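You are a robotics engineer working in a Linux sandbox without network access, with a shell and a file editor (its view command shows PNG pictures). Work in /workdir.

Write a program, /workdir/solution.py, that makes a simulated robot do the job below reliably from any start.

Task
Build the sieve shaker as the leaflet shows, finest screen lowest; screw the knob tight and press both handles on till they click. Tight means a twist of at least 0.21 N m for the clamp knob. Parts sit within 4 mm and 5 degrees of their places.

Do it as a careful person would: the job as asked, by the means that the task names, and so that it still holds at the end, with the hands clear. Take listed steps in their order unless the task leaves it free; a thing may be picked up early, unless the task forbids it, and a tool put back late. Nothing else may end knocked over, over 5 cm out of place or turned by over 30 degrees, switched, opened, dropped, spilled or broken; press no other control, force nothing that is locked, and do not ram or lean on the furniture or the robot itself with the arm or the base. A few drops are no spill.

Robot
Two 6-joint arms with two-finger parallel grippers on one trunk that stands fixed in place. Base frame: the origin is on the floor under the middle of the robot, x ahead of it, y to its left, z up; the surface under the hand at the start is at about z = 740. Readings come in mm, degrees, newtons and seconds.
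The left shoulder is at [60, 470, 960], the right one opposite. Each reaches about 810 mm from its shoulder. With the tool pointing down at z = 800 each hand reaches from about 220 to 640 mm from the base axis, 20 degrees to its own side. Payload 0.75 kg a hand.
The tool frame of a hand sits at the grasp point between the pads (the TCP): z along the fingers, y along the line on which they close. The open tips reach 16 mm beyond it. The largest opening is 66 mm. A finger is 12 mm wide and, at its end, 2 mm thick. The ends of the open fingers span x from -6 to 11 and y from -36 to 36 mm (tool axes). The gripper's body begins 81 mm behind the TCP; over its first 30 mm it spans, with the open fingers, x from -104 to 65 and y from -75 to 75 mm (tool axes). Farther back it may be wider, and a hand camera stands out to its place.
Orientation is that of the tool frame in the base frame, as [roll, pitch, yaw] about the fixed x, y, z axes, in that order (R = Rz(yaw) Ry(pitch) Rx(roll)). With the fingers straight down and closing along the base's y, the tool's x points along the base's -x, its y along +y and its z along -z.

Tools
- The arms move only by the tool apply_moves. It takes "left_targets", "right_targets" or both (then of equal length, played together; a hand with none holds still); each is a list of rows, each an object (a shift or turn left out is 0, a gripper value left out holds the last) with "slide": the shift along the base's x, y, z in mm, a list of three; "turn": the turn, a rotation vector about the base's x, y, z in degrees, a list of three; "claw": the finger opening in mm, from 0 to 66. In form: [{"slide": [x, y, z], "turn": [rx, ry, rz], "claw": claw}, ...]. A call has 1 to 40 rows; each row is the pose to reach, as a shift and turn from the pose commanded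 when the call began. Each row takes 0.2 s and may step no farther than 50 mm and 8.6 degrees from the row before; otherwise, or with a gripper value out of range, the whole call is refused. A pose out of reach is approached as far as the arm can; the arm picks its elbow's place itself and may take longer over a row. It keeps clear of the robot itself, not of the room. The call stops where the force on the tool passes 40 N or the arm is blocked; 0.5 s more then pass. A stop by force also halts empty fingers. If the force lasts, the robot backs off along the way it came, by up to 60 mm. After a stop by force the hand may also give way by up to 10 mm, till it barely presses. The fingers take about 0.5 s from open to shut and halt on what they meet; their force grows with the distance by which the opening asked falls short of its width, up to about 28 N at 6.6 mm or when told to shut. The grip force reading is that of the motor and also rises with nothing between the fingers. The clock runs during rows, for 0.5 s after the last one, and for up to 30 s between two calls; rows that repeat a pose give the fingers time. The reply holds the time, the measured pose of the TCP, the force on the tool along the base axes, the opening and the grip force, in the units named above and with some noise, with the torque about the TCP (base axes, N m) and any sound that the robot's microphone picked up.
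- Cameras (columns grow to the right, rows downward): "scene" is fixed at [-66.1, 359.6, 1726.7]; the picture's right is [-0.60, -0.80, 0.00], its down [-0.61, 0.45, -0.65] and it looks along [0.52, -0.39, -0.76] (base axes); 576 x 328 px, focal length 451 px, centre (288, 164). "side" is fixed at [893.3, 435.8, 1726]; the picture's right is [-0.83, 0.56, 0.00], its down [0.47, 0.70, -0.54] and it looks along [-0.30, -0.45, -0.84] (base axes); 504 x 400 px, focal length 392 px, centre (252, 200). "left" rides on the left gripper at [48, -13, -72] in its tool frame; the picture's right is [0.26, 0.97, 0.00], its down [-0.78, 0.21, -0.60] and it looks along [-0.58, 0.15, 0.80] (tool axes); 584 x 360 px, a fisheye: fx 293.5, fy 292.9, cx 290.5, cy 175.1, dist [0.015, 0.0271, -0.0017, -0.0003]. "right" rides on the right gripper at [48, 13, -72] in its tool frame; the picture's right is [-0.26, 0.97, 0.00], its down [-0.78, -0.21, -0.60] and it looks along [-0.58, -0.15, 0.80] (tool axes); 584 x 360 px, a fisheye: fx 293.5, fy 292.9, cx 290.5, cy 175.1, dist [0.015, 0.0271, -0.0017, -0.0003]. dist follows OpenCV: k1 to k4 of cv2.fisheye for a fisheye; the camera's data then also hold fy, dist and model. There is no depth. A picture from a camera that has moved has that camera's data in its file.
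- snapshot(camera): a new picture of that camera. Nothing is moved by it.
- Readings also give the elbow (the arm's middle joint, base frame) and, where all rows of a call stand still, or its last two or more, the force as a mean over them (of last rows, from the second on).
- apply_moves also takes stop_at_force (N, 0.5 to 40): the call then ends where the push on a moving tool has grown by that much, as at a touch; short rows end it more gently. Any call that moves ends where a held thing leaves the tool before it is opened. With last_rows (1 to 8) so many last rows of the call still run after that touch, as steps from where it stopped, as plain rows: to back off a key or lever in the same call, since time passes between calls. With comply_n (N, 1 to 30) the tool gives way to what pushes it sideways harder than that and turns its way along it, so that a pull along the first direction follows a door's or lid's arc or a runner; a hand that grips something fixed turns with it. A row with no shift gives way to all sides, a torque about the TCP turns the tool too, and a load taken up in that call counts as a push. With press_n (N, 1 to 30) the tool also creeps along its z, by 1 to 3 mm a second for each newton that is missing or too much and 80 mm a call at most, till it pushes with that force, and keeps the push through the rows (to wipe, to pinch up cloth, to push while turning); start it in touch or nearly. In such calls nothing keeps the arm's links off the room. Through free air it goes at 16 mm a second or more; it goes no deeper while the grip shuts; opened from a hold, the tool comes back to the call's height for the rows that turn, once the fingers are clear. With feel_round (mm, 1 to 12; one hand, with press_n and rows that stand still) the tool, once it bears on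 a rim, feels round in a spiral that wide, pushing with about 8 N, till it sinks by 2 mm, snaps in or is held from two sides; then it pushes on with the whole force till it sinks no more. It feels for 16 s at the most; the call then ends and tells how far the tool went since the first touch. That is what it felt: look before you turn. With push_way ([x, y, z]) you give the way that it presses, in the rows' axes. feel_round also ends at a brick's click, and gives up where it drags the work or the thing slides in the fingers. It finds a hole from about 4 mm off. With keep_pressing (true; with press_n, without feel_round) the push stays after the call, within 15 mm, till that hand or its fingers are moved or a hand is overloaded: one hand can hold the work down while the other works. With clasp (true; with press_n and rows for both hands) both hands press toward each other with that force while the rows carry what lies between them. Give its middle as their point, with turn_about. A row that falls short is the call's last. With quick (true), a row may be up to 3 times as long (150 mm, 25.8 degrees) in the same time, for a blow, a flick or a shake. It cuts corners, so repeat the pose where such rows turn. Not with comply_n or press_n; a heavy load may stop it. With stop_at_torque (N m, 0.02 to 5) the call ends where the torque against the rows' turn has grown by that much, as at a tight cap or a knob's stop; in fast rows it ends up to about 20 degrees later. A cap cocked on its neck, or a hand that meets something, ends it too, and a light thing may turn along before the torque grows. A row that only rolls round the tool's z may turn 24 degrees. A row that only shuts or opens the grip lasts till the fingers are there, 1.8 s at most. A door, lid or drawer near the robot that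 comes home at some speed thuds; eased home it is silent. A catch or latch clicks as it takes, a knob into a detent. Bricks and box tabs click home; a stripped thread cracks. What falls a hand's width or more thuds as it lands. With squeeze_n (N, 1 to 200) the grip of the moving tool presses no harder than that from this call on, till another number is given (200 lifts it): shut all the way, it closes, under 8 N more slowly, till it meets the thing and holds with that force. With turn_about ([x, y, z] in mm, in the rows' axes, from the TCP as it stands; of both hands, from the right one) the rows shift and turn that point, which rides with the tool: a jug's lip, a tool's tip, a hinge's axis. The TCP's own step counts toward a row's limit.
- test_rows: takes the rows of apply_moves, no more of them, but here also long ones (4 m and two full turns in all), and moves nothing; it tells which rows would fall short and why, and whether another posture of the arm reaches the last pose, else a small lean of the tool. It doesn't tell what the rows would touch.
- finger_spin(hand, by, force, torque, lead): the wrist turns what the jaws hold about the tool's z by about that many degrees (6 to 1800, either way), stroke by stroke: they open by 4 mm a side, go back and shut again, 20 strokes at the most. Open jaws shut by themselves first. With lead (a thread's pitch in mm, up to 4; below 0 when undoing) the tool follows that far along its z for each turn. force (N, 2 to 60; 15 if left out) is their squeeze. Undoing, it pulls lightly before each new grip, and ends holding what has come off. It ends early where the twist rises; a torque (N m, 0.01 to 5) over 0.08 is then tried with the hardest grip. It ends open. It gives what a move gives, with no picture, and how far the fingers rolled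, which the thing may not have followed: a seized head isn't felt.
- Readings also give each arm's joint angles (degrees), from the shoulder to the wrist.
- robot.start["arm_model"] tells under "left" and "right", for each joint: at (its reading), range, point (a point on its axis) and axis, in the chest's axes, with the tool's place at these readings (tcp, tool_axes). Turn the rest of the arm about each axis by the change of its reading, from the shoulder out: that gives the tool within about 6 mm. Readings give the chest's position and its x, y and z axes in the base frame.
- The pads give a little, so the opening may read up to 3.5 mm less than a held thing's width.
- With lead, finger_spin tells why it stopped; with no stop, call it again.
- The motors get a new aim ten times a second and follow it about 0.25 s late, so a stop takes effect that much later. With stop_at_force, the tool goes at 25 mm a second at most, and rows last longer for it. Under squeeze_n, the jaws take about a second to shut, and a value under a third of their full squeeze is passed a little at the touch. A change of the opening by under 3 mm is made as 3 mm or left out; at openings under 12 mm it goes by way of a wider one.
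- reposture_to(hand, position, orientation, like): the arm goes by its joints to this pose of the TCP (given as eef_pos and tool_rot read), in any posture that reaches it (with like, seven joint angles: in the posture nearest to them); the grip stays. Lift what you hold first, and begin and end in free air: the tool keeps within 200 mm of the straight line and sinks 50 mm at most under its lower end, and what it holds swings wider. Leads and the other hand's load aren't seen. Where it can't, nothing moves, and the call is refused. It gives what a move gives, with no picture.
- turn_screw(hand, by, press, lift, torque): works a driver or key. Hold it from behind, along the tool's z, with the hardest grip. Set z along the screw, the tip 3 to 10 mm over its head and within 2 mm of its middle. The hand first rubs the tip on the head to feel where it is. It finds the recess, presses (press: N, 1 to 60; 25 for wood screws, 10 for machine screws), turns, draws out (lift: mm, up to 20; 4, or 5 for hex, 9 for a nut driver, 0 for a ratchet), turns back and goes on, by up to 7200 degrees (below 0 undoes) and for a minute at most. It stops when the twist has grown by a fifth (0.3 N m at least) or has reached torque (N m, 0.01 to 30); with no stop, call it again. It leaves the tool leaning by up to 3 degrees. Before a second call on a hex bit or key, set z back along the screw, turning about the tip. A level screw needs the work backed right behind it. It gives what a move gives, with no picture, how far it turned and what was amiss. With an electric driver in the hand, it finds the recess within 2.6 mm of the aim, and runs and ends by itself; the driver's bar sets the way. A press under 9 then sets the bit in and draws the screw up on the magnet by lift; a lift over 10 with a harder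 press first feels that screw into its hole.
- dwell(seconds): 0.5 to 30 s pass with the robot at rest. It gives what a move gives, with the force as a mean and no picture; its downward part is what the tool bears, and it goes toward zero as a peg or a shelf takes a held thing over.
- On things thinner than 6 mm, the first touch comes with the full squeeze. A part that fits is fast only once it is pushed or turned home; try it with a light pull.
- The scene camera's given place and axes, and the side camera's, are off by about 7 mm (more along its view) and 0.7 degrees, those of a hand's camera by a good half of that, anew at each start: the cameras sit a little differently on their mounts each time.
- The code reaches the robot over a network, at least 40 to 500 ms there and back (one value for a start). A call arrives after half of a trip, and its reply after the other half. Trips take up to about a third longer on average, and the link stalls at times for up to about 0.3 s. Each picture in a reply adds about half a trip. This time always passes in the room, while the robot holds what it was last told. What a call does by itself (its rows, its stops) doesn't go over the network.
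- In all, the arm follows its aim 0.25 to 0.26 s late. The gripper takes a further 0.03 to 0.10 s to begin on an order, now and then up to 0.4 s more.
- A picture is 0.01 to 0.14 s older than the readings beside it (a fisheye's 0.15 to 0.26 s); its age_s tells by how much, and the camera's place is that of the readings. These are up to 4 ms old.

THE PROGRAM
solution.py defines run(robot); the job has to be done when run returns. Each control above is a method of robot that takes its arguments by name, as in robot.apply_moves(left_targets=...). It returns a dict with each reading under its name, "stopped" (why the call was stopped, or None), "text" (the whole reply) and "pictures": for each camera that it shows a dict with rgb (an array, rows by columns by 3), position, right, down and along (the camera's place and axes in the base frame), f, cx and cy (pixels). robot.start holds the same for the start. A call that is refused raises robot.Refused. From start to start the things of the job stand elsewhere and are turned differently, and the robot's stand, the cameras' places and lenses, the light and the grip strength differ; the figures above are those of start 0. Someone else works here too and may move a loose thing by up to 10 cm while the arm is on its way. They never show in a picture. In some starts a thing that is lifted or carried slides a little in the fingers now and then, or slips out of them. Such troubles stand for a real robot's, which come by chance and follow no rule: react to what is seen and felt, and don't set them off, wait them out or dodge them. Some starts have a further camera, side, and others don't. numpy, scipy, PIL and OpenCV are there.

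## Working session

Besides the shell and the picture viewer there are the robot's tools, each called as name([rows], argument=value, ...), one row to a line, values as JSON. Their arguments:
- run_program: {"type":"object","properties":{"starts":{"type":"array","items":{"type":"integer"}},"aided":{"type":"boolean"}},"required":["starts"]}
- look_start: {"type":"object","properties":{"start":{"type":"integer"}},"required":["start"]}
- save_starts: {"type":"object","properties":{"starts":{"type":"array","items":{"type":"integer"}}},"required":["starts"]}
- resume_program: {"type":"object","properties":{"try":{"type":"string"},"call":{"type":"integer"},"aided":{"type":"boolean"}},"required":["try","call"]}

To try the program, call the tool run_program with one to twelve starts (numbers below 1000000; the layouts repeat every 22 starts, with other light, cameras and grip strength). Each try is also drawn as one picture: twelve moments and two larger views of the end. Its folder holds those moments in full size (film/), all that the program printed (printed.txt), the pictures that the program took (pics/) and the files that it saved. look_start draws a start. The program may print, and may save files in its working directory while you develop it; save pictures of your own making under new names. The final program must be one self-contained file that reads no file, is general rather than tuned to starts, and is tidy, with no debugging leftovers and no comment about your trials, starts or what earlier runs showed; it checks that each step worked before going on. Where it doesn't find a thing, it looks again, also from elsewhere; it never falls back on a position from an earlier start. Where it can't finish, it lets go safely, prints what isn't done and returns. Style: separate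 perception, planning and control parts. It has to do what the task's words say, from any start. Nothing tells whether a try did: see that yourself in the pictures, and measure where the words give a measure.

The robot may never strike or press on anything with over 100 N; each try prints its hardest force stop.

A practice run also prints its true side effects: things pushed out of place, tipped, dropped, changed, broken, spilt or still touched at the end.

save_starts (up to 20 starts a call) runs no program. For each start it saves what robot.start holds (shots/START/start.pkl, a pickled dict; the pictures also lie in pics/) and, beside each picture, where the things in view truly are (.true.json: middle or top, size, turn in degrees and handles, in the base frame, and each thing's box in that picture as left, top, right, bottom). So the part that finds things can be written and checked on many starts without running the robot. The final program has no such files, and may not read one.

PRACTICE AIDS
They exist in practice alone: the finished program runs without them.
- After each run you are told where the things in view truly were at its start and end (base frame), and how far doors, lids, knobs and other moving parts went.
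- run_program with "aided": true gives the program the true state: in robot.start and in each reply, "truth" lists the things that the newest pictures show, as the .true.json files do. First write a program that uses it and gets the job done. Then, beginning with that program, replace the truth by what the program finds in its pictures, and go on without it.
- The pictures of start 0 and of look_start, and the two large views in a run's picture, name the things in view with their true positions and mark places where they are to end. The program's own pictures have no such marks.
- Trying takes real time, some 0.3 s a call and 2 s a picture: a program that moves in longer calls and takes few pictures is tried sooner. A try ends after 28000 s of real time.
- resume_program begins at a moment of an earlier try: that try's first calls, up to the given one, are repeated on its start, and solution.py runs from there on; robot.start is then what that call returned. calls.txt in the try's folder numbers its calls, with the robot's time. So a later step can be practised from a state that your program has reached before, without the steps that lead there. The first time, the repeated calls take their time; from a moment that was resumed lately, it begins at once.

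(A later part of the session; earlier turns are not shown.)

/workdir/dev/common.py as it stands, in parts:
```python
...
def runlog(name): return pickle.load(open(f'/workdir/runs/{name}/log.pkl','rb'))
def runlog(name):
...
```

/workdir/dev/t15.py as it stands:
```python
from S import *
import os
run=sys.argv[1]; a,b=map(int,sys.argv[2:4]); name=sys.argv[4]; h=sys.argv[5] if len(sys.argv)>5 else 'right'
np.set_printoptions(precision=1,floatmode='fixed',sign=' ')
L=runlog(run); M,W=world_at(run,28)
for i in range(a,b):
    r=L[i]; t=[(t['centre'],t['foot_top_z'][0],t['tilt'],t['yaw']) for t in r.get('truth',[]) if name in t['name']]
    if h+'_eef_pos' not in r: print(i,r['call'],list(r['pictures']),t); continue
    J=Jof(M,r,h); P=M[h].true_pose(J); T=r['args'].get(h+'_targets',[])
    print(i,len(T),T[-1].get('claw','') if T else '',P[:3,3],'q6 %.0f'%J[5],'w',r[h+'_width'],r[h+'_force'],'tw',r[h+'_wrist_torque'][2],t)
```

```bash
cd /workdir/dev; python t15.py 021_start7 105 121 medium left | cut -c1-170; grep -n "left the tool" ../runs/0{14,15,16,17,18,19,20,21}*/notes.txt | cut -c1-140; python - <<'E'
from common import *
L=runlog('021_start7'); print(L[110]['text'][:900]); print(len(L[110]['args']['left_targets']))
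E
```

```text
105 snapshot ['left'] [([454.0, 320.0, 755.0], 740.0, 0, -124.0)]
106 9  [ 448.0  324.2  769.5] q6 154 w 41.6 [0.4, -0.1, -0.3] tw 0.0 [([454.0, 320.0, 755.0], 740.0, 0, -124.0)]
107 3  [ 449.0  324.3  770.1] q6 154 w 41.6 [-2.0, -0.3, 0.7] tw -0.02 [([454.0, 320.0, 755.0], 740.0, 0, -124.0)]
108 2 0.0 [ 449.2  324.3  770.2] q6 154 w 19.8 [-0.2, 0.7, -0.5] tw -0.12 [([455.0, 320.0, 756.0], 740.0, 0, -123.0)]
109 4  [ 449.9  323.9  799.1] q6 145 w 19.8 [5.6, -0.4, -6.4] tw -0.03 [([456.0, 320.0, 784.0], 769.0, 0, -123.0)]
110 13  [ 416.7  152.2  797.2] q6 130 w 0.0 [2.5, -0.1, -0.6] tw -0.21 [([436.0, 206.0, 755.0], 740.0, 0, -126.0)]
111 1  [ 416.7  152.2  797.2] q6 130 w 0.0 [0.9, 0.4, 1.3] tw 0.0 [([436.0, 206.0, 755.0], 740.0, 0, -126.0)]
112 2 20.0 [ 416.9  152.1  797.4] q6 130 w 19.8 [1.4, -0.6, 0.2] tw 0.0 [([436.0, 206.0, 755.0], 740.0, 0, -126.0)]
113 4  [ 408.7  175.4  820.3] q6 126 w 19.8 [6.7, -4.9, -6.1] tw 0.14 [([436.0, 206.0, 755.0], 740.0, 0, -126.0)]
114 0  [ 408.8  175.4  820.5] q6 126 w 19.8 [-1.6, -0.3, -0.2] tw 0.16 [([436.0, 206.0, 755.0], 740.0, 0, -126.0)]
115 17 66.0 [ 306.4  249.3  928.6] q6 12 w 65.6 [0.2, -1.5, -1.9] tw -0.04 [([436.0, 206.0, 755.0], 740.0, 0, -126.0)]
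116 snapshot ['left'] [([436.0, 206.0, 755.0], 740.0, 0, -126.0)]
117 10 66.0 [ 250.1  199.7  904.8] q6 -48 w 65.6 [0.3, 1.7, -1.2] tw -0.04 [([436.0, 206.0, 755.0], 740.0, 0, -126.0)]
118 snapshot ['left'] [([436.0, 206.0, 755.0], 740.0, 0, -126.0)]
119 15 66.0 [ 368.3  268.9  942.5] q6 47 w 65.6 [0.4, -0.7, -0.9] tw -0.02 [([436.0, 206.0, 755.0], 740.0, 0, -126.0)]
120 snapshot ['left'] [([436.0, 206.0, 755.0], 740.0, 0, -126.0)]
../runs/017_start1/notes.txt:37:390 # stopped in row 1 (right hand): the held thing left the tool; the commanded pose is now the measured on
../runs/017_start1/notes.txt:47:<run_path>.Trouble: the right arm was stopped: stopped in row 1 (right hand): the held thing left the tool; 
../runs/019_start0/notes.txt:2:35 # stopped in row 6 (left hand): the held thing left the tool; the commanded pose is now the measured one
../runs/019_start0/notes.txt:3:35 TROUBLE the left arm was stopped: stopped in row 6 (left hand): the held thing left the tool; the commande
../runs/021_start7/notes.txt:26:110 # stopped in row 8 (left hand): the held thing left the tool; the commanded pose is now the measured one
../runs/021_start7/notes.txt:27:110 TROUBLE the left arm was stopped: stopped in row 8 (left hand): the held thing left the tool; the comman
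t: 264.4
left_eef_pos: [417.7, 146.3, 800.6]
left_tool_rot: [179.3, 45.1, 107.2]
left_force: [2.5, -0.1, -0.6]
left_wrist_torque: [-0.12, 0.03, -0.21]
left_width: 0.0
left_grip_force: 24.1
left_joint angles: [31.1, 29.6, 0.0, 116.8, 97.1, 27.7, -130.0]
left_elbow: [231.0, 366.9, 1191.2]
right_eef_pos: [543.8, -109.5, 869.4]
right_tool_rot: [179.4, 43.2, -114.9]
right_force: [3.5, 1.7, 1.2]
right_wrist_torque: [-0.1, 0.06, 0.22]
right_width: 25.6
right_grip_force: 0.1
right_joint angles: [28.8, 37.0, 0.0, 82.7, 48.6, 33.4, -71.7]
right_elbow: [259.9, -359.8, 1164.1]
left joints allow a turn about the tool's z of: [40.0, -300.0]
chest position: [-0.1, 0.1, 960.0]
chest axes: [[1.0, 0.0, 0.0], [0.0, 1.0, 0.0], [0.0, 0.0, 1.0]]
stopped in row 8 (left hand): the held thing left the tool; the commanded pose is now the measured one
13grep: ../runs/014*/notes.txt: No such file or directory
```

```bash
cd /workdir; wc -l src/*.py dev/*.py; cat src/a_geometry.py src/b_parts.py
```

```text
   221 src/a_geometry.py
   219 src/b_parts.py
   523 src/c_perception.py
   291 src/d_planning.py
   177 src/e_control.py
   245 src/f_skills.py
   357 src/g_task.py
    23 dev/S.py
    32 dev/cal0.py
    11 dev/col.py
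    23 dev/col2.py
    31 dev/common.py
    14 dev/conv.py
    57 dev/devlib.py
    81 dev/dry.py
    12 dev/ev.py
    56 dev/fing.py
    13 dev/fric.py
   141 dev/geo.py
    11 dev/geo2.py
    26 dev/kin.py
    29 dev/kin2.py
    22 dev/ov.py
    12 dev/sh.py
    21 dev/t1.py
    14 dev/t10.py
    20 dev/t11.py
    17 dev/t12.py
    10 dev/t13.py
    21 dev/t14.py
    10 dev/t15.py
    20 dev/t16.py
    11 dev/t17.py
     5 dev/t1r.py
     9 dev/t2.py
    35 dev/t3.py
    30 dev/t4.py
    11 dev/t5.py
    18 dev/t6.py
    31 dev/t7.py
    22 dev/t8.py
    20 dev/t9.py
    68 dev/vis0.py
    19 dev/x1.py
    15 dev/x2.py
    19 dev/x3.py
    19 dev/x4.py
    11 dev/x5.py
   109 dev/xlib.py
     2 dev/y1.py
    18 dev/y2.py
    24 dev/y3.py
  3256 total
"""Builds the sieve shaker: pan, screens and hoops, cover, washer, clamp knob and handles.

Lengths are in mm and angles in degrees.  A pose is a 4 x 4 matrix in the robot's base frame.
"""
import collections
import itertools

import cv2
import numpy as np
from scipy.spatial.transform import Rotation

# ======================================================================================
# Geometry
# ======================================================================================

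TABLE = 740.0
UP = np.array([0.0, 0.0, 1.0])
DOWN = np.diag([-1.0, 1.0, -1.0])


def norm(v):
    return float(np.linalg.norm(v))


def skew(v):
    return np.array([[0.0, -v[2], v[1]], [v[2], 0.0, -v[0]], [-v[1], v[0], 0.0]])


def turn(vector):
    """The rotation matrix of a rotation vector."""
    return cv2.Rodrigues(np.radians(np.array(vector, float)))[0]


def turn_of(matrix):
    """The rotation vector of a rotation matrix."""
    axis = 0.5 * np.array([matrix[2, 1] - matrix[1, 2], matrix[0, 2] - matrix[2, 0], matrix[1, 0] - matrix[0, 1]])
    sine, cosine = norm(axis), 0.5 * (np.trace(matrix) - 1)
    if cosine < -0.99:
        return Rotation.from_matrix(matrix).as_rotvec(degrees=True)
    return np.degrees(axis * np.arctan2(sine, cosine) / max(sine, 1e-12))


def about_y(angle):
    c, s = np.cos(np.radians(angle)), np.sin(np.radians(angle))
    return np.array([[c, 0.0, s], [0.0, 1.0, 0.0], [-s, 0.0, c]])


def about_z(angle):
    c, s = np.cos(np.radians(angle)), np.sin(np.radians(angle))
    return np.array([[c, -s, 0.0], [s, c, 0.0], [0.0, 0.0, 1.0]])


def pose(position=(0, 0, 0), axes=None):
    result = np.eye(4)
    result[:3, 3] = position
    if axes is not None:
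        result[:3, :3] = axes
    return result


def inverse(frame):
    return pose(-frame[:3, :3].T @ frame[:3, 3], frame[:3, :3].T)


def apply(frame, points):
    return np.asarray(points, float) @ frame[:3, :3].T + frame[:3, 3]


def shifted(frame, shift):
    return pose(frame[:3, 3] + shift, frame[:3, :3])


def nudged(frame, step):
    """The pose after a shift and a turn (six numbers) in its own axes."""
    return frame @ pose(step[:3], turn(step[3:]))


def difference(first, second):
    """The six numbers that nudge the first pose onto the second."""
    step = inverse(first) @ second
    return np.r_[step[:3, 3], turn_of(step[:3, :3])]


def blend(first, second, share):
    spin = turn_of(second[:3, :3] @ first[:3, :3].T)
    return pose(first[:3, 3] + share * (second[:3, 3] - first[:3, 3]), turn(share * spin) @ first[:3, :3])


def tool_axes(heading, lean):
    """Fingers that lean from straight down toward a heading and close level, across it."""
    return about_z(heading) @ about_y(-lean) @ DOWN


def bearing(vector):
    return float(np.degrees(np.arctan2(vector[1], vector[0])))


def direction(angle):
    return about_z(angle)[:, 0]


def wrapped(angle, period=360.0):
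    return (angle + period / 2) % period - period / 2


def tilt(frame):
    return float(np.degrees(np.arccos(np.clip(frame[2, 2], -1, 1))))


def upright(frame, height=TABLE):
    return pose((frame[0, 3], frame[1, 3], height), about_z(bearing(frame[:, 0])))


def spun(frame, angle):
    """The pose turned about its own z."""
    return frame @ pose(axes=about_z(angle))


def backed(tool, distance):
    return shifted(tool, -distance * tool[:3, 2])


def orthonormal(matrix):
    u, _, vt = np.linalg.svd(matrix)
    return u @ vt


class ArmModel:
    """Kinematics of one arm, as its motors read it and as it truly stands.

    `error` holds the gap between the two: joint zeros (6), the shoulder's place (3) and
    tilt (2), the give of four joints under gravity (4) and the camera's seat (6).
    """

    UPPER, CRANK, FORE, HAND = 305.85, 11.23, 300.0, 199.7
    ERROR_SPREAD = np.array([1.6] * 6 + [4.0] * 3 + [0.4] * 2 + [0.1, 0.1, 0.4, 0.4] + [3.0] * 3 + [0.3] * 3)
    SEAT = slice(15, 21)
    LOW = np.array([-120.0, -45.0, 31.0, -160.0, 16.0, -165.0])
    HIGH = np.array([120.0, 69.0, 165.0, 160.0, 118.0, 165.0])

    def __init__(self, side):
        self.side = side
        self.sign = 1.0 if side == "right" else -1.0
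        self.shoulder = np.array([60.0, -470.0 * self.sign, 960.0])
        self.error = np.zeros(len(self.ERROR_SPREAD))
        s = self.sign
        axes = np.array([[-0.2559 * s, 0.9667, 0], [-0.7757, -0.2053 * s, -0.5968], [-0.5769, -0.1528 * s, 0.8024]])
        self.drawn_seat = pose((48.5, 13.1 * s, -72.7), orthonormal(axes.T))

    def links(self, joints):
        """The elbow, the wrist, the six joint axes and the tool's pose."""
        waist = about_z(joints[0])
        elbow = self.shoulder + waist @ about_y(joints[1] + self.CRANK)[:, 2] * self.UPPER
        forearm = waist @ about_y(joints[1] + joints[2])
        wrist = elbow + forearm[:, 2] * self.FORE
        rolled = forearm @ about_z(joints[3])
        hand = rolled @ about_y(joints[4]) @ about_z(joints[5])
        axes = np.array([UP, waist[:, 1], waist[:, 1], forearm[:, 2], rolled[:, 1], hand[:, 2]])
        return elbow, wrist, axes, pose(wrist + hand[:, 2] * self.HAND, hand)

    def read_pose(self, joints):
        return self.links(joints)[3]

    def read_joints(self, tool):
        """The joints for a tool pose, with the wrist's pitch positive; None if out of reach."""
        reach = tool[:3, 3] - tool[:3, 2] * self.HAND - self.shoulder
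        cosine = (reach @ reach - self.UPPER ** 2 - self.FORE ** 2) / (2 * self.UPPER * self.FORE)
        if abs(cosine) > 1:
            return None
        bend = np.arccos(cosine)
        rise = np.arctan2(np.hypot(*reach[:2]), reach[2]) - np.arctan2(self.FORE * np.sin(bend), self.UPPER + self.FORE * cosine)
        waist, shoulder, elbow = bearing(reach), np.degrees(rise) - self.CRANK, np.degrees(bend) + self.CRANK
        hand = (about_z(waist) @ about_y(shoulder + elbow)).T @ tool[:3, :3]
        return np.array([waist, shoulder, elbow, bearing(hand[:, 2]), tilt(hand), bearing([-hand[2, 0], hand[2, 1]])])

    def weight_torques(self, joints):
        """What gravity puts on each joint, in N m."""
        elbow, wrist, axes, tool = self.links(joints)
        masses = np.array([0.8, 0.55, 0.45, 0.12, 0.6]) * 9.81e-3
        centres = np.array([0.35 * self.shoulder + 0.65 * elbow, 0.6 * elbow + 0.4 * wrist, 0.15 * elbow + 0.85 * wrist,
                            wrist + 50 * tool[:3, 2], wrist + 110 * tool[:3, 2] - 22 * tool[:3, 0]])
        torques = np.zeros(6)
        for joint, pivot, first in ((1, self.shoulder, 0), (2, elbow, 1), (3, wrist, 3), (4, wrist, 3)):
            lever = masses[first:] @ (centres[first:] - pivot)
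            torques[joint] = axes[joint, 1] * lever[0] - axes[joint, 0] * lever[1]
        return torques

    def push_torques(self, joints, force):
        """What a force on the TCP puts on each joint, in N m."""
        elbow, wrist, axes, tool = self.links(joints)
        levers = tool[:3, 3] - np.array([self.shoulder, self.shoulder, elbow, wrist, wrist, wrist])
        return (axes * np.cross(levers, force)).sum(1) / 1000

    def _stand(self, error):
        return pose(self.shoulder + error[6:9], turn([error[9], error[10], 0])) @ pose(-self.shoulder)

    def _joint_gap(self, joints, error):
        return error[:6] + np.r_[0, error[11:15], 0] * self.weight_torques(joints)

    def true_pose(self, joints, error=None):
        error = self.error if error is None else error
        return self._stand(error) @ self.read_pose(joints + self._joint_gap(joints, error))

    def seat(self, error=None):
        """The camera's pose in the tool's frame."""
        step = (self.error if error is None else error)[self.SEAT]
        return pose(self.drawn_seat[:3, 3] + step[:3], turn(step[3:]) @ self.drawn_seat[:3, :3])

    def camera_pose(self, joints, error=None):
        return self.true_pose(joints, error) @ self.seat(error)

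    def joints_for(self, tool):
        """The joint readings at which the tool truly has this pose; None if out of reach."""
        joints = self.read_joints(inverse(self._stand(self.error)) @ tool)
        return None if joints is None else joints - self._joint_gap(joints, self.error)

    def room(self, joints):
        """How many degrees the joints keep from the range in which the arm moves well."""
        return -np.inf if joints is None else float(min((joints - self.LOW).min(), (self.HIGH - joints).min()))


# ======================================================================================
# The parts and the gripper
# ======================================================================================

def ring_points(radius, height, count, centre=(0.0, 0.0)):
    """Points on a level circle, and the tangents there."""
    angle = (np.arange(count) + 0.5) * 2 * np.pi / count
    cos, sin = np.cos(angle), np.sin(angle)
    return np.c_[centre[0] + radius * cos, centre[1] + radius * sin, np.full(count, height)], np.c_[-sin, cos, np.zeros(count)]


def line_points(first, last, count):
    first, last = np.array(first, float), np.array(last, float)
    share = (np.arange(count)[:, None] + 0.7) / (count + 0.4)
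    return first + share * (last - first), np.tile((last - first) / norm(last - first), (count, 1))


def flank_points(wall, eye, count, centre=(0.0, 0.0)):
    """The two lines along which an upright cylinder or cone is seen to end."""
    (low_radius, low), (high_radius, high) = wall
    toward = eye[:2] - centre
    spread = np.degrees(np.arccos(low_radius / max(norm(toward), low_radius + 1)))
    ways = [direction(bearing(toward) + side * spread)[:2] for side in (-1, 1)]
    return [line_points([*(centre + low_radius * way), low], [*(centre + high_radius * way), high], count) for way in ways]


def skin_points(bands):
    """Points on a round part whose +x side faces the eye; a band is (radius, height, middle angle, span, count)."""
    return np.array([radius * direction(middle + span * ((k + 0.5) / count - 0.5)) + height * UP
                     for radius, height, middle, span, count in bands for k in range(count)])


class Shape:
    """A round part standing on z = 0.

    rings: its circular edges (radius, height).  walls: cylinders seen in outline.
    solids: its material (inner radius, outer radius, bottom, top).
    skin, around: bands that show the part's own colour, and bands that do not.
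    """

    period = 0.0

    def __init__(self, rings, walls, solids, skin, around):
        self.rings, self.walls, self.solids = rings, walls, solids
        self.skin, self.around = skin_points(skin), skin_points(around)
        self.radius = max(solid[1] for solid in solids)
        self.height = max(solid[3] for solid in solids)

    def edge_groups(self, eye):
        groups = [ring_points(radius, height, int(16 + radius)) for radius, height in self.rings]
        for wall in self.walls:
            groups += flank_points(wall, eye, int(2 + (wall[1][1] - wall[0][1]) / 3.5))
        return groups

    def edges(self, eye):
        """Edge points and their tangents, as they lie for an eye at this place."""
        groups = self.edge_groups(eye)
        return np.vstack([group[0] for group in groups]), np.vstack([group[1] for group in groups])

    def hides(self, points, eye, swell=-0.25):
        """Which points lie behind the part's material."""
        ray = eye - points
        rise = np.where(abs(ray[:, 2]) < 1e-6, 1e-6, ray[:, 2])
        nearest = -(points[:, :2] * ray[:, :2]).sum(1) / ((ray[:, :2] ** 2).sum(1) + 1e-9)
        hidden = np.zeros(len(points), bool)
        for inner, outer, bottom, top in self.solids:
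            ends = (np.array([[bottom - swell], [top + swell]]) - points[:, 2]) / rise
            enter, leave = np.maximum(ends.min(0), 0), np.minimum(ends.max(0), 1)
            shares = np.array([np.clip(nearest, enter, leave), enter, leave])
            radii = np.linalg.norm(points[:, :2] + shares[..., None] * ray[:, :2], axis=2)
            hidden |= (leave > enter) & (radii[0] < outer + swell) & (radii[1:].max(0) > inner - swell)
        return hidden

    def distance(self, points):
        """How far the points are from the part's material."""
        radius, height = np.hypot(points[..., 0], points[..., 1]), points[..., 2]
        return np.min([outside(np.maximum(inner - radius if inner else -1e3, radius - outer), np.maximum(bottom - height, height - top))
                       for inner, outer, bottom, top in self.solids], axis=0)


def outside(across, along):
    """The signed distance from a body, given those from its sides and from its ends."""
    return np.hypot(np.maximum(across, 0), np.maximum(along, 0)) + np.minimum(np.maximum(across, along), 0)


class HandleShape(Shape):
    """Only the far half of the rounded top shows as an edge."""

    def edge_groups(self, eye):
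        groups = super().edge_groups(eye)
        points, tangents = groups[1]
        far = points[:, :2] @ eye[:2] < 0
        return [groups[0], (points[far], tangents[far])] + groups[2:]


class KnobShape(Shape):
    period = 60.0
    CORNER, FLATS, HEAD = 19.0, 33.0, (15.9, 27.8)

    def edge_groups(self, eye):
        corners = [self.CORNER * direction(30 + 60 * k) for k in range(7)]
        groups = super().edge_groups(eye)
        for first, second in zip(corners, corners[1:]):
            groups += [line_points(first + height * UP, second + height * UP, 5) for height in self.HEAD]
            groups.append(line_points(first + self.HEAD[0] * UP, first + self.HEAD[1] * UP, 3))
        return groups


class BaseShape(Shape):
    """The board, long along x, with the rod in its middle and a peg at each end; the rod's edges are ROD's."""

    period = 180.0
    HALF = np.array([124.3, 61.5])
    UNDERSIDE, SHOULDER, DECK = 2.6, 18.3, 20.0
    PIN, ROD_TOP, PEG_TOP, PEG_SPAN = 4.0, 195.0, 39.0, 100.0

    def __init__(self):
        super().__init__([], [], [(0, self.PIN, 0, self.ROD_TOP)], [], [])
        self.skin = np.array([(x, y, self.DECK) for x in np.linspace(-112, 112, 8) for y in (-50, -17, 17, 50)])
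        self.around = np.array([(x, y, 0) for x in np.linspace(-110, 110, 6) for y in (-90, 90)]
                               + [(x, y, 0) for x in (-152, 152) for y in (-45, 0, 45)])
        self.radius = norm(self.HALF)
        self.pegs = [np.array([side * self.PEG_SPAN, 0.0]) for side in (-1, 1)]

    def edge_groups(self, eye):
        corners = self.HALF * [(1, 1), (-1, 1), (-1, -1), (1, -1), (1, 1)]
        groups = []
        for first, second in zip(corners, corners[1:]):
            middle = (first + second) / 2
            height = self.UNDERSIDE if (eye[:2] - middle) @ middle > 0 else self.SHOULDER
            groups.append(line_points([*first, height], [*second, height], int(norm(second - first) / 6)))
        for peg in self.pegs:
            groups += flank_points(((self.PIN, self.DECK + 1), (self.PIN, self.PEG_TOP - 2)), eye, 7, peg)
        return groups

    def distance(self, points):
        height = points[..., 2]
        over = abs(points[..., :2]) - self.HALF
        board = outside(outside(over[..., 0], over[..., 1]), height - self.DECK)
        peg = outside(np.hypot(abs(points[..., 0]) - self.PEG_SPAN, points[..., 1]) - self.PIN, height - self.PEG_TOP)
        return np.minimum(np.minimum(board, peg), super().distance(points))


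SCREEN = Shape(rings=[(60.5, 0), (60.5, 14.7), (57.3, 14.7), (11.1, 30.5), (4.2, 30.5)],
               walls=[((11.1, 9), (11.1, 30)), ((60.5, 0), (60.5, 14.7))],
               solids=[(57.3, 60.5, 0, 14.7), (0, 60.5, 0, 7.9), (0, 11.1, 0, 30.5)],
               skin=[(60.5, 7, 0, 140, 8), (57.3, 11, 180, 140, 8), (59, 14.7, 0, 360, 12), (11, 22, 0, 90, 3)],
               around=[(76, 0, 0, 260, 12)])
COVER = Shape(rings=[(60.5, 0), (60.5, 9.0), (15.7, 10), (15.7, 28.0), (4.2, 28.6)],
              walls=[((15.7, 10), (15.7, 28)), ((60.5, 0), (60.5, 9))],
              solids=[(0, 60.5, 0, 9.0), (0, 15.7, 0, 28.0)],
              skin=[(55, 10, 0, 360, 14), (35, 10, 0, 360, 8)], around=[(74, 0, 0, 280, 12)])
PAN = Shape(rings=[(55, 0), (55, 29.5), (10, 26.8), (4.2, 26.8), (53.5, 1.5)],
            walls=[((10, 3), (10, 26)), ((55, 0), (55, 29.5))],
            solids=[(53.5, 55, 0, 29.5), (0, 55, 0, 1.5), (0, 10, 0, 26.8)],
            skin=[(53, 18, 180, 150, 10), (40, 2, 180, 200, 8), (20, 2, 0, 360, 4), (55, 15, 0, 120, 4)],
            around=[(70, 0, 0, 220, 10), (70, 30, 180, 120, 4)])
HOOP = Shape(rings=[(55, 0), (55, 29.4), (49.4, 29.4), (49.4, 0)], walls=[((55, 0), (55, 29.4))],
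             solids=[(49.4, 55, 0, 29.4)],
             skin=[(52.2, 29.4, 0, 360, 16), (49.4, 18, 180, 120, 7), (55, 15, 0, 120, 7)],
             around=[(68, 0, 0, 200, 8), (68, 30, 180, 120, 4), (30, 0, 180, 140, 5)])
WASHER = Shape(rings=[(14, 0), (14, 9.6), (4.2, 9.6)], walls=[((14, 0), (14, 9.6))], solids=[(0, 14, 0, 9.6)],
               skin=[(9.5, 9.6, 0, 360, 8)], around=[(21, 0, 0, 200, 6), (21, 10, 180, 160, 4)])
KNOB = KnobShape(rings=[(10.5, 0)], walls=[((10.5, 0), (10.5, 15.9))], solids=[(0, 10.5, 0, 15.9), (0, 16.5, 15.9, 27.8)],
                 skin=[(11, 27.8, 0, 360, 8), (17, 22, 0, 100, 3)], around=[(26, 28, 180, 220, 7), (22, 0, 0, 140, 4)])
HANDLE = HandleShape(rings=[(12.5, 0), (12.7, 70.6)], walls=[((12.5, 0), (14, 68.4))], solids=[(0, 12.3, 0, 68.4), (0, 11, 0, 72)],
                     skin=[(13, z, 0, 80, 2) for z in (8, 22, 36, 50, 64)] + [(6, 72, 0, 360, 3)],
                     around=[(21, z, 0, 360, 2) for z in (10, 35, 60)] + [(22, 72, 180, 100, 2), (21, 0, 0, 100, 2)])
BASE = BaseShape()
ROD = Shape(rings=[], walls=[((BASE.PIN, BASE.DECK + 1), (BASE.PIN, BASE.ROD_TOP - 2))], solids=BASE.solids, skin=[], around=[])


class Thing:
    """A part and what is known of it: its pose, and its pose on the base once it is mounted."""

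    def __init__(self, name, shape, colour):
        self.name, self.shape, self.colour = name, shape, colour
        self.pose = None
        self.on_base = None

    @property
    def place(self):
        return self.pose[:3, 3]

    @property
    def stands(self):
        """Whether it stands upright on the table."""
        return self.place[2] < TABLE + 5.5 and tilt(self.pose) < 4


FINGER_OUTLINE = np.array([[(9, 0, 15.3), (21.5, 6, -44), (33, 7, -58), (32, 8, -81)],
                           [(9, 2.4, 15.3), (21, 27, -44), (33, 29, -58), (32, 30, -81)],
                           [(-1, 2.4, 15.3), (-22.5, 27, -44), (-28, 28, -58), (-29, 30, -81)],
                           [(-1, 0, 15.3), (-22.5, 6, -44), (-28, 7, -58), (-29, 8, -81)]], float)


def both_fingers(points, opening):
    """Points of one finger, with y counted from its pad, for each of the two fingers."""
    return [(points + (0, opening / 2, 0)) * (1, side, 1) for side in (1, -1)]


def gripper_balls(model, opening):
    """Balls (x, y, z, radius) in the tool's frame that stand in for the fingers and the hand."""
    finger = np.vstack([np.linspace(first, last, count, endpoint=False) for line in FINGER_OUTLINE
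                        for first, last, count in zip(line, line[1:], (12, 3, 3))])
    fingers = np.vstack(both_fingers(finger, opening))
    rail = [(x, y, -98, 18) for x in (-15, 15) for y in np.linspace(-55, 55, 7)]
    bracket = [(x, y, z, 12) for x, z in ((-94, -105), (-74, -118), (-96, -126)) for y in (-10, 0, 10)] + [(-48, 0, -120, 16)]
    rest = [(51, 13 * model.sign, -80, 16), (0, 0, -135, 38), (0, 0, -170, 36), (0, 0, -200, 38)]
    return np.vstack([np.c_[fingers, np.full(len(fingers), 0.5)], rail, bracket, rest])


def arm_balls(model, joints, hand):
    """Balls in the base frame that stand in for the arm with this hand on it."""
    elbow, wrist, _, _ = model.links(joints)
    limbs = np.vstack([np.linspace(wrist, elbow, 7)[1:], np.linspace(elbow, model.shoulder, 6)[1:]])
    return np.vstack([np.c_[apply(model.true_pose(joints), hand[:, :3]), hand[:, 3]], np.c_[limbs, np.full(len(limbs), 45)]])
```

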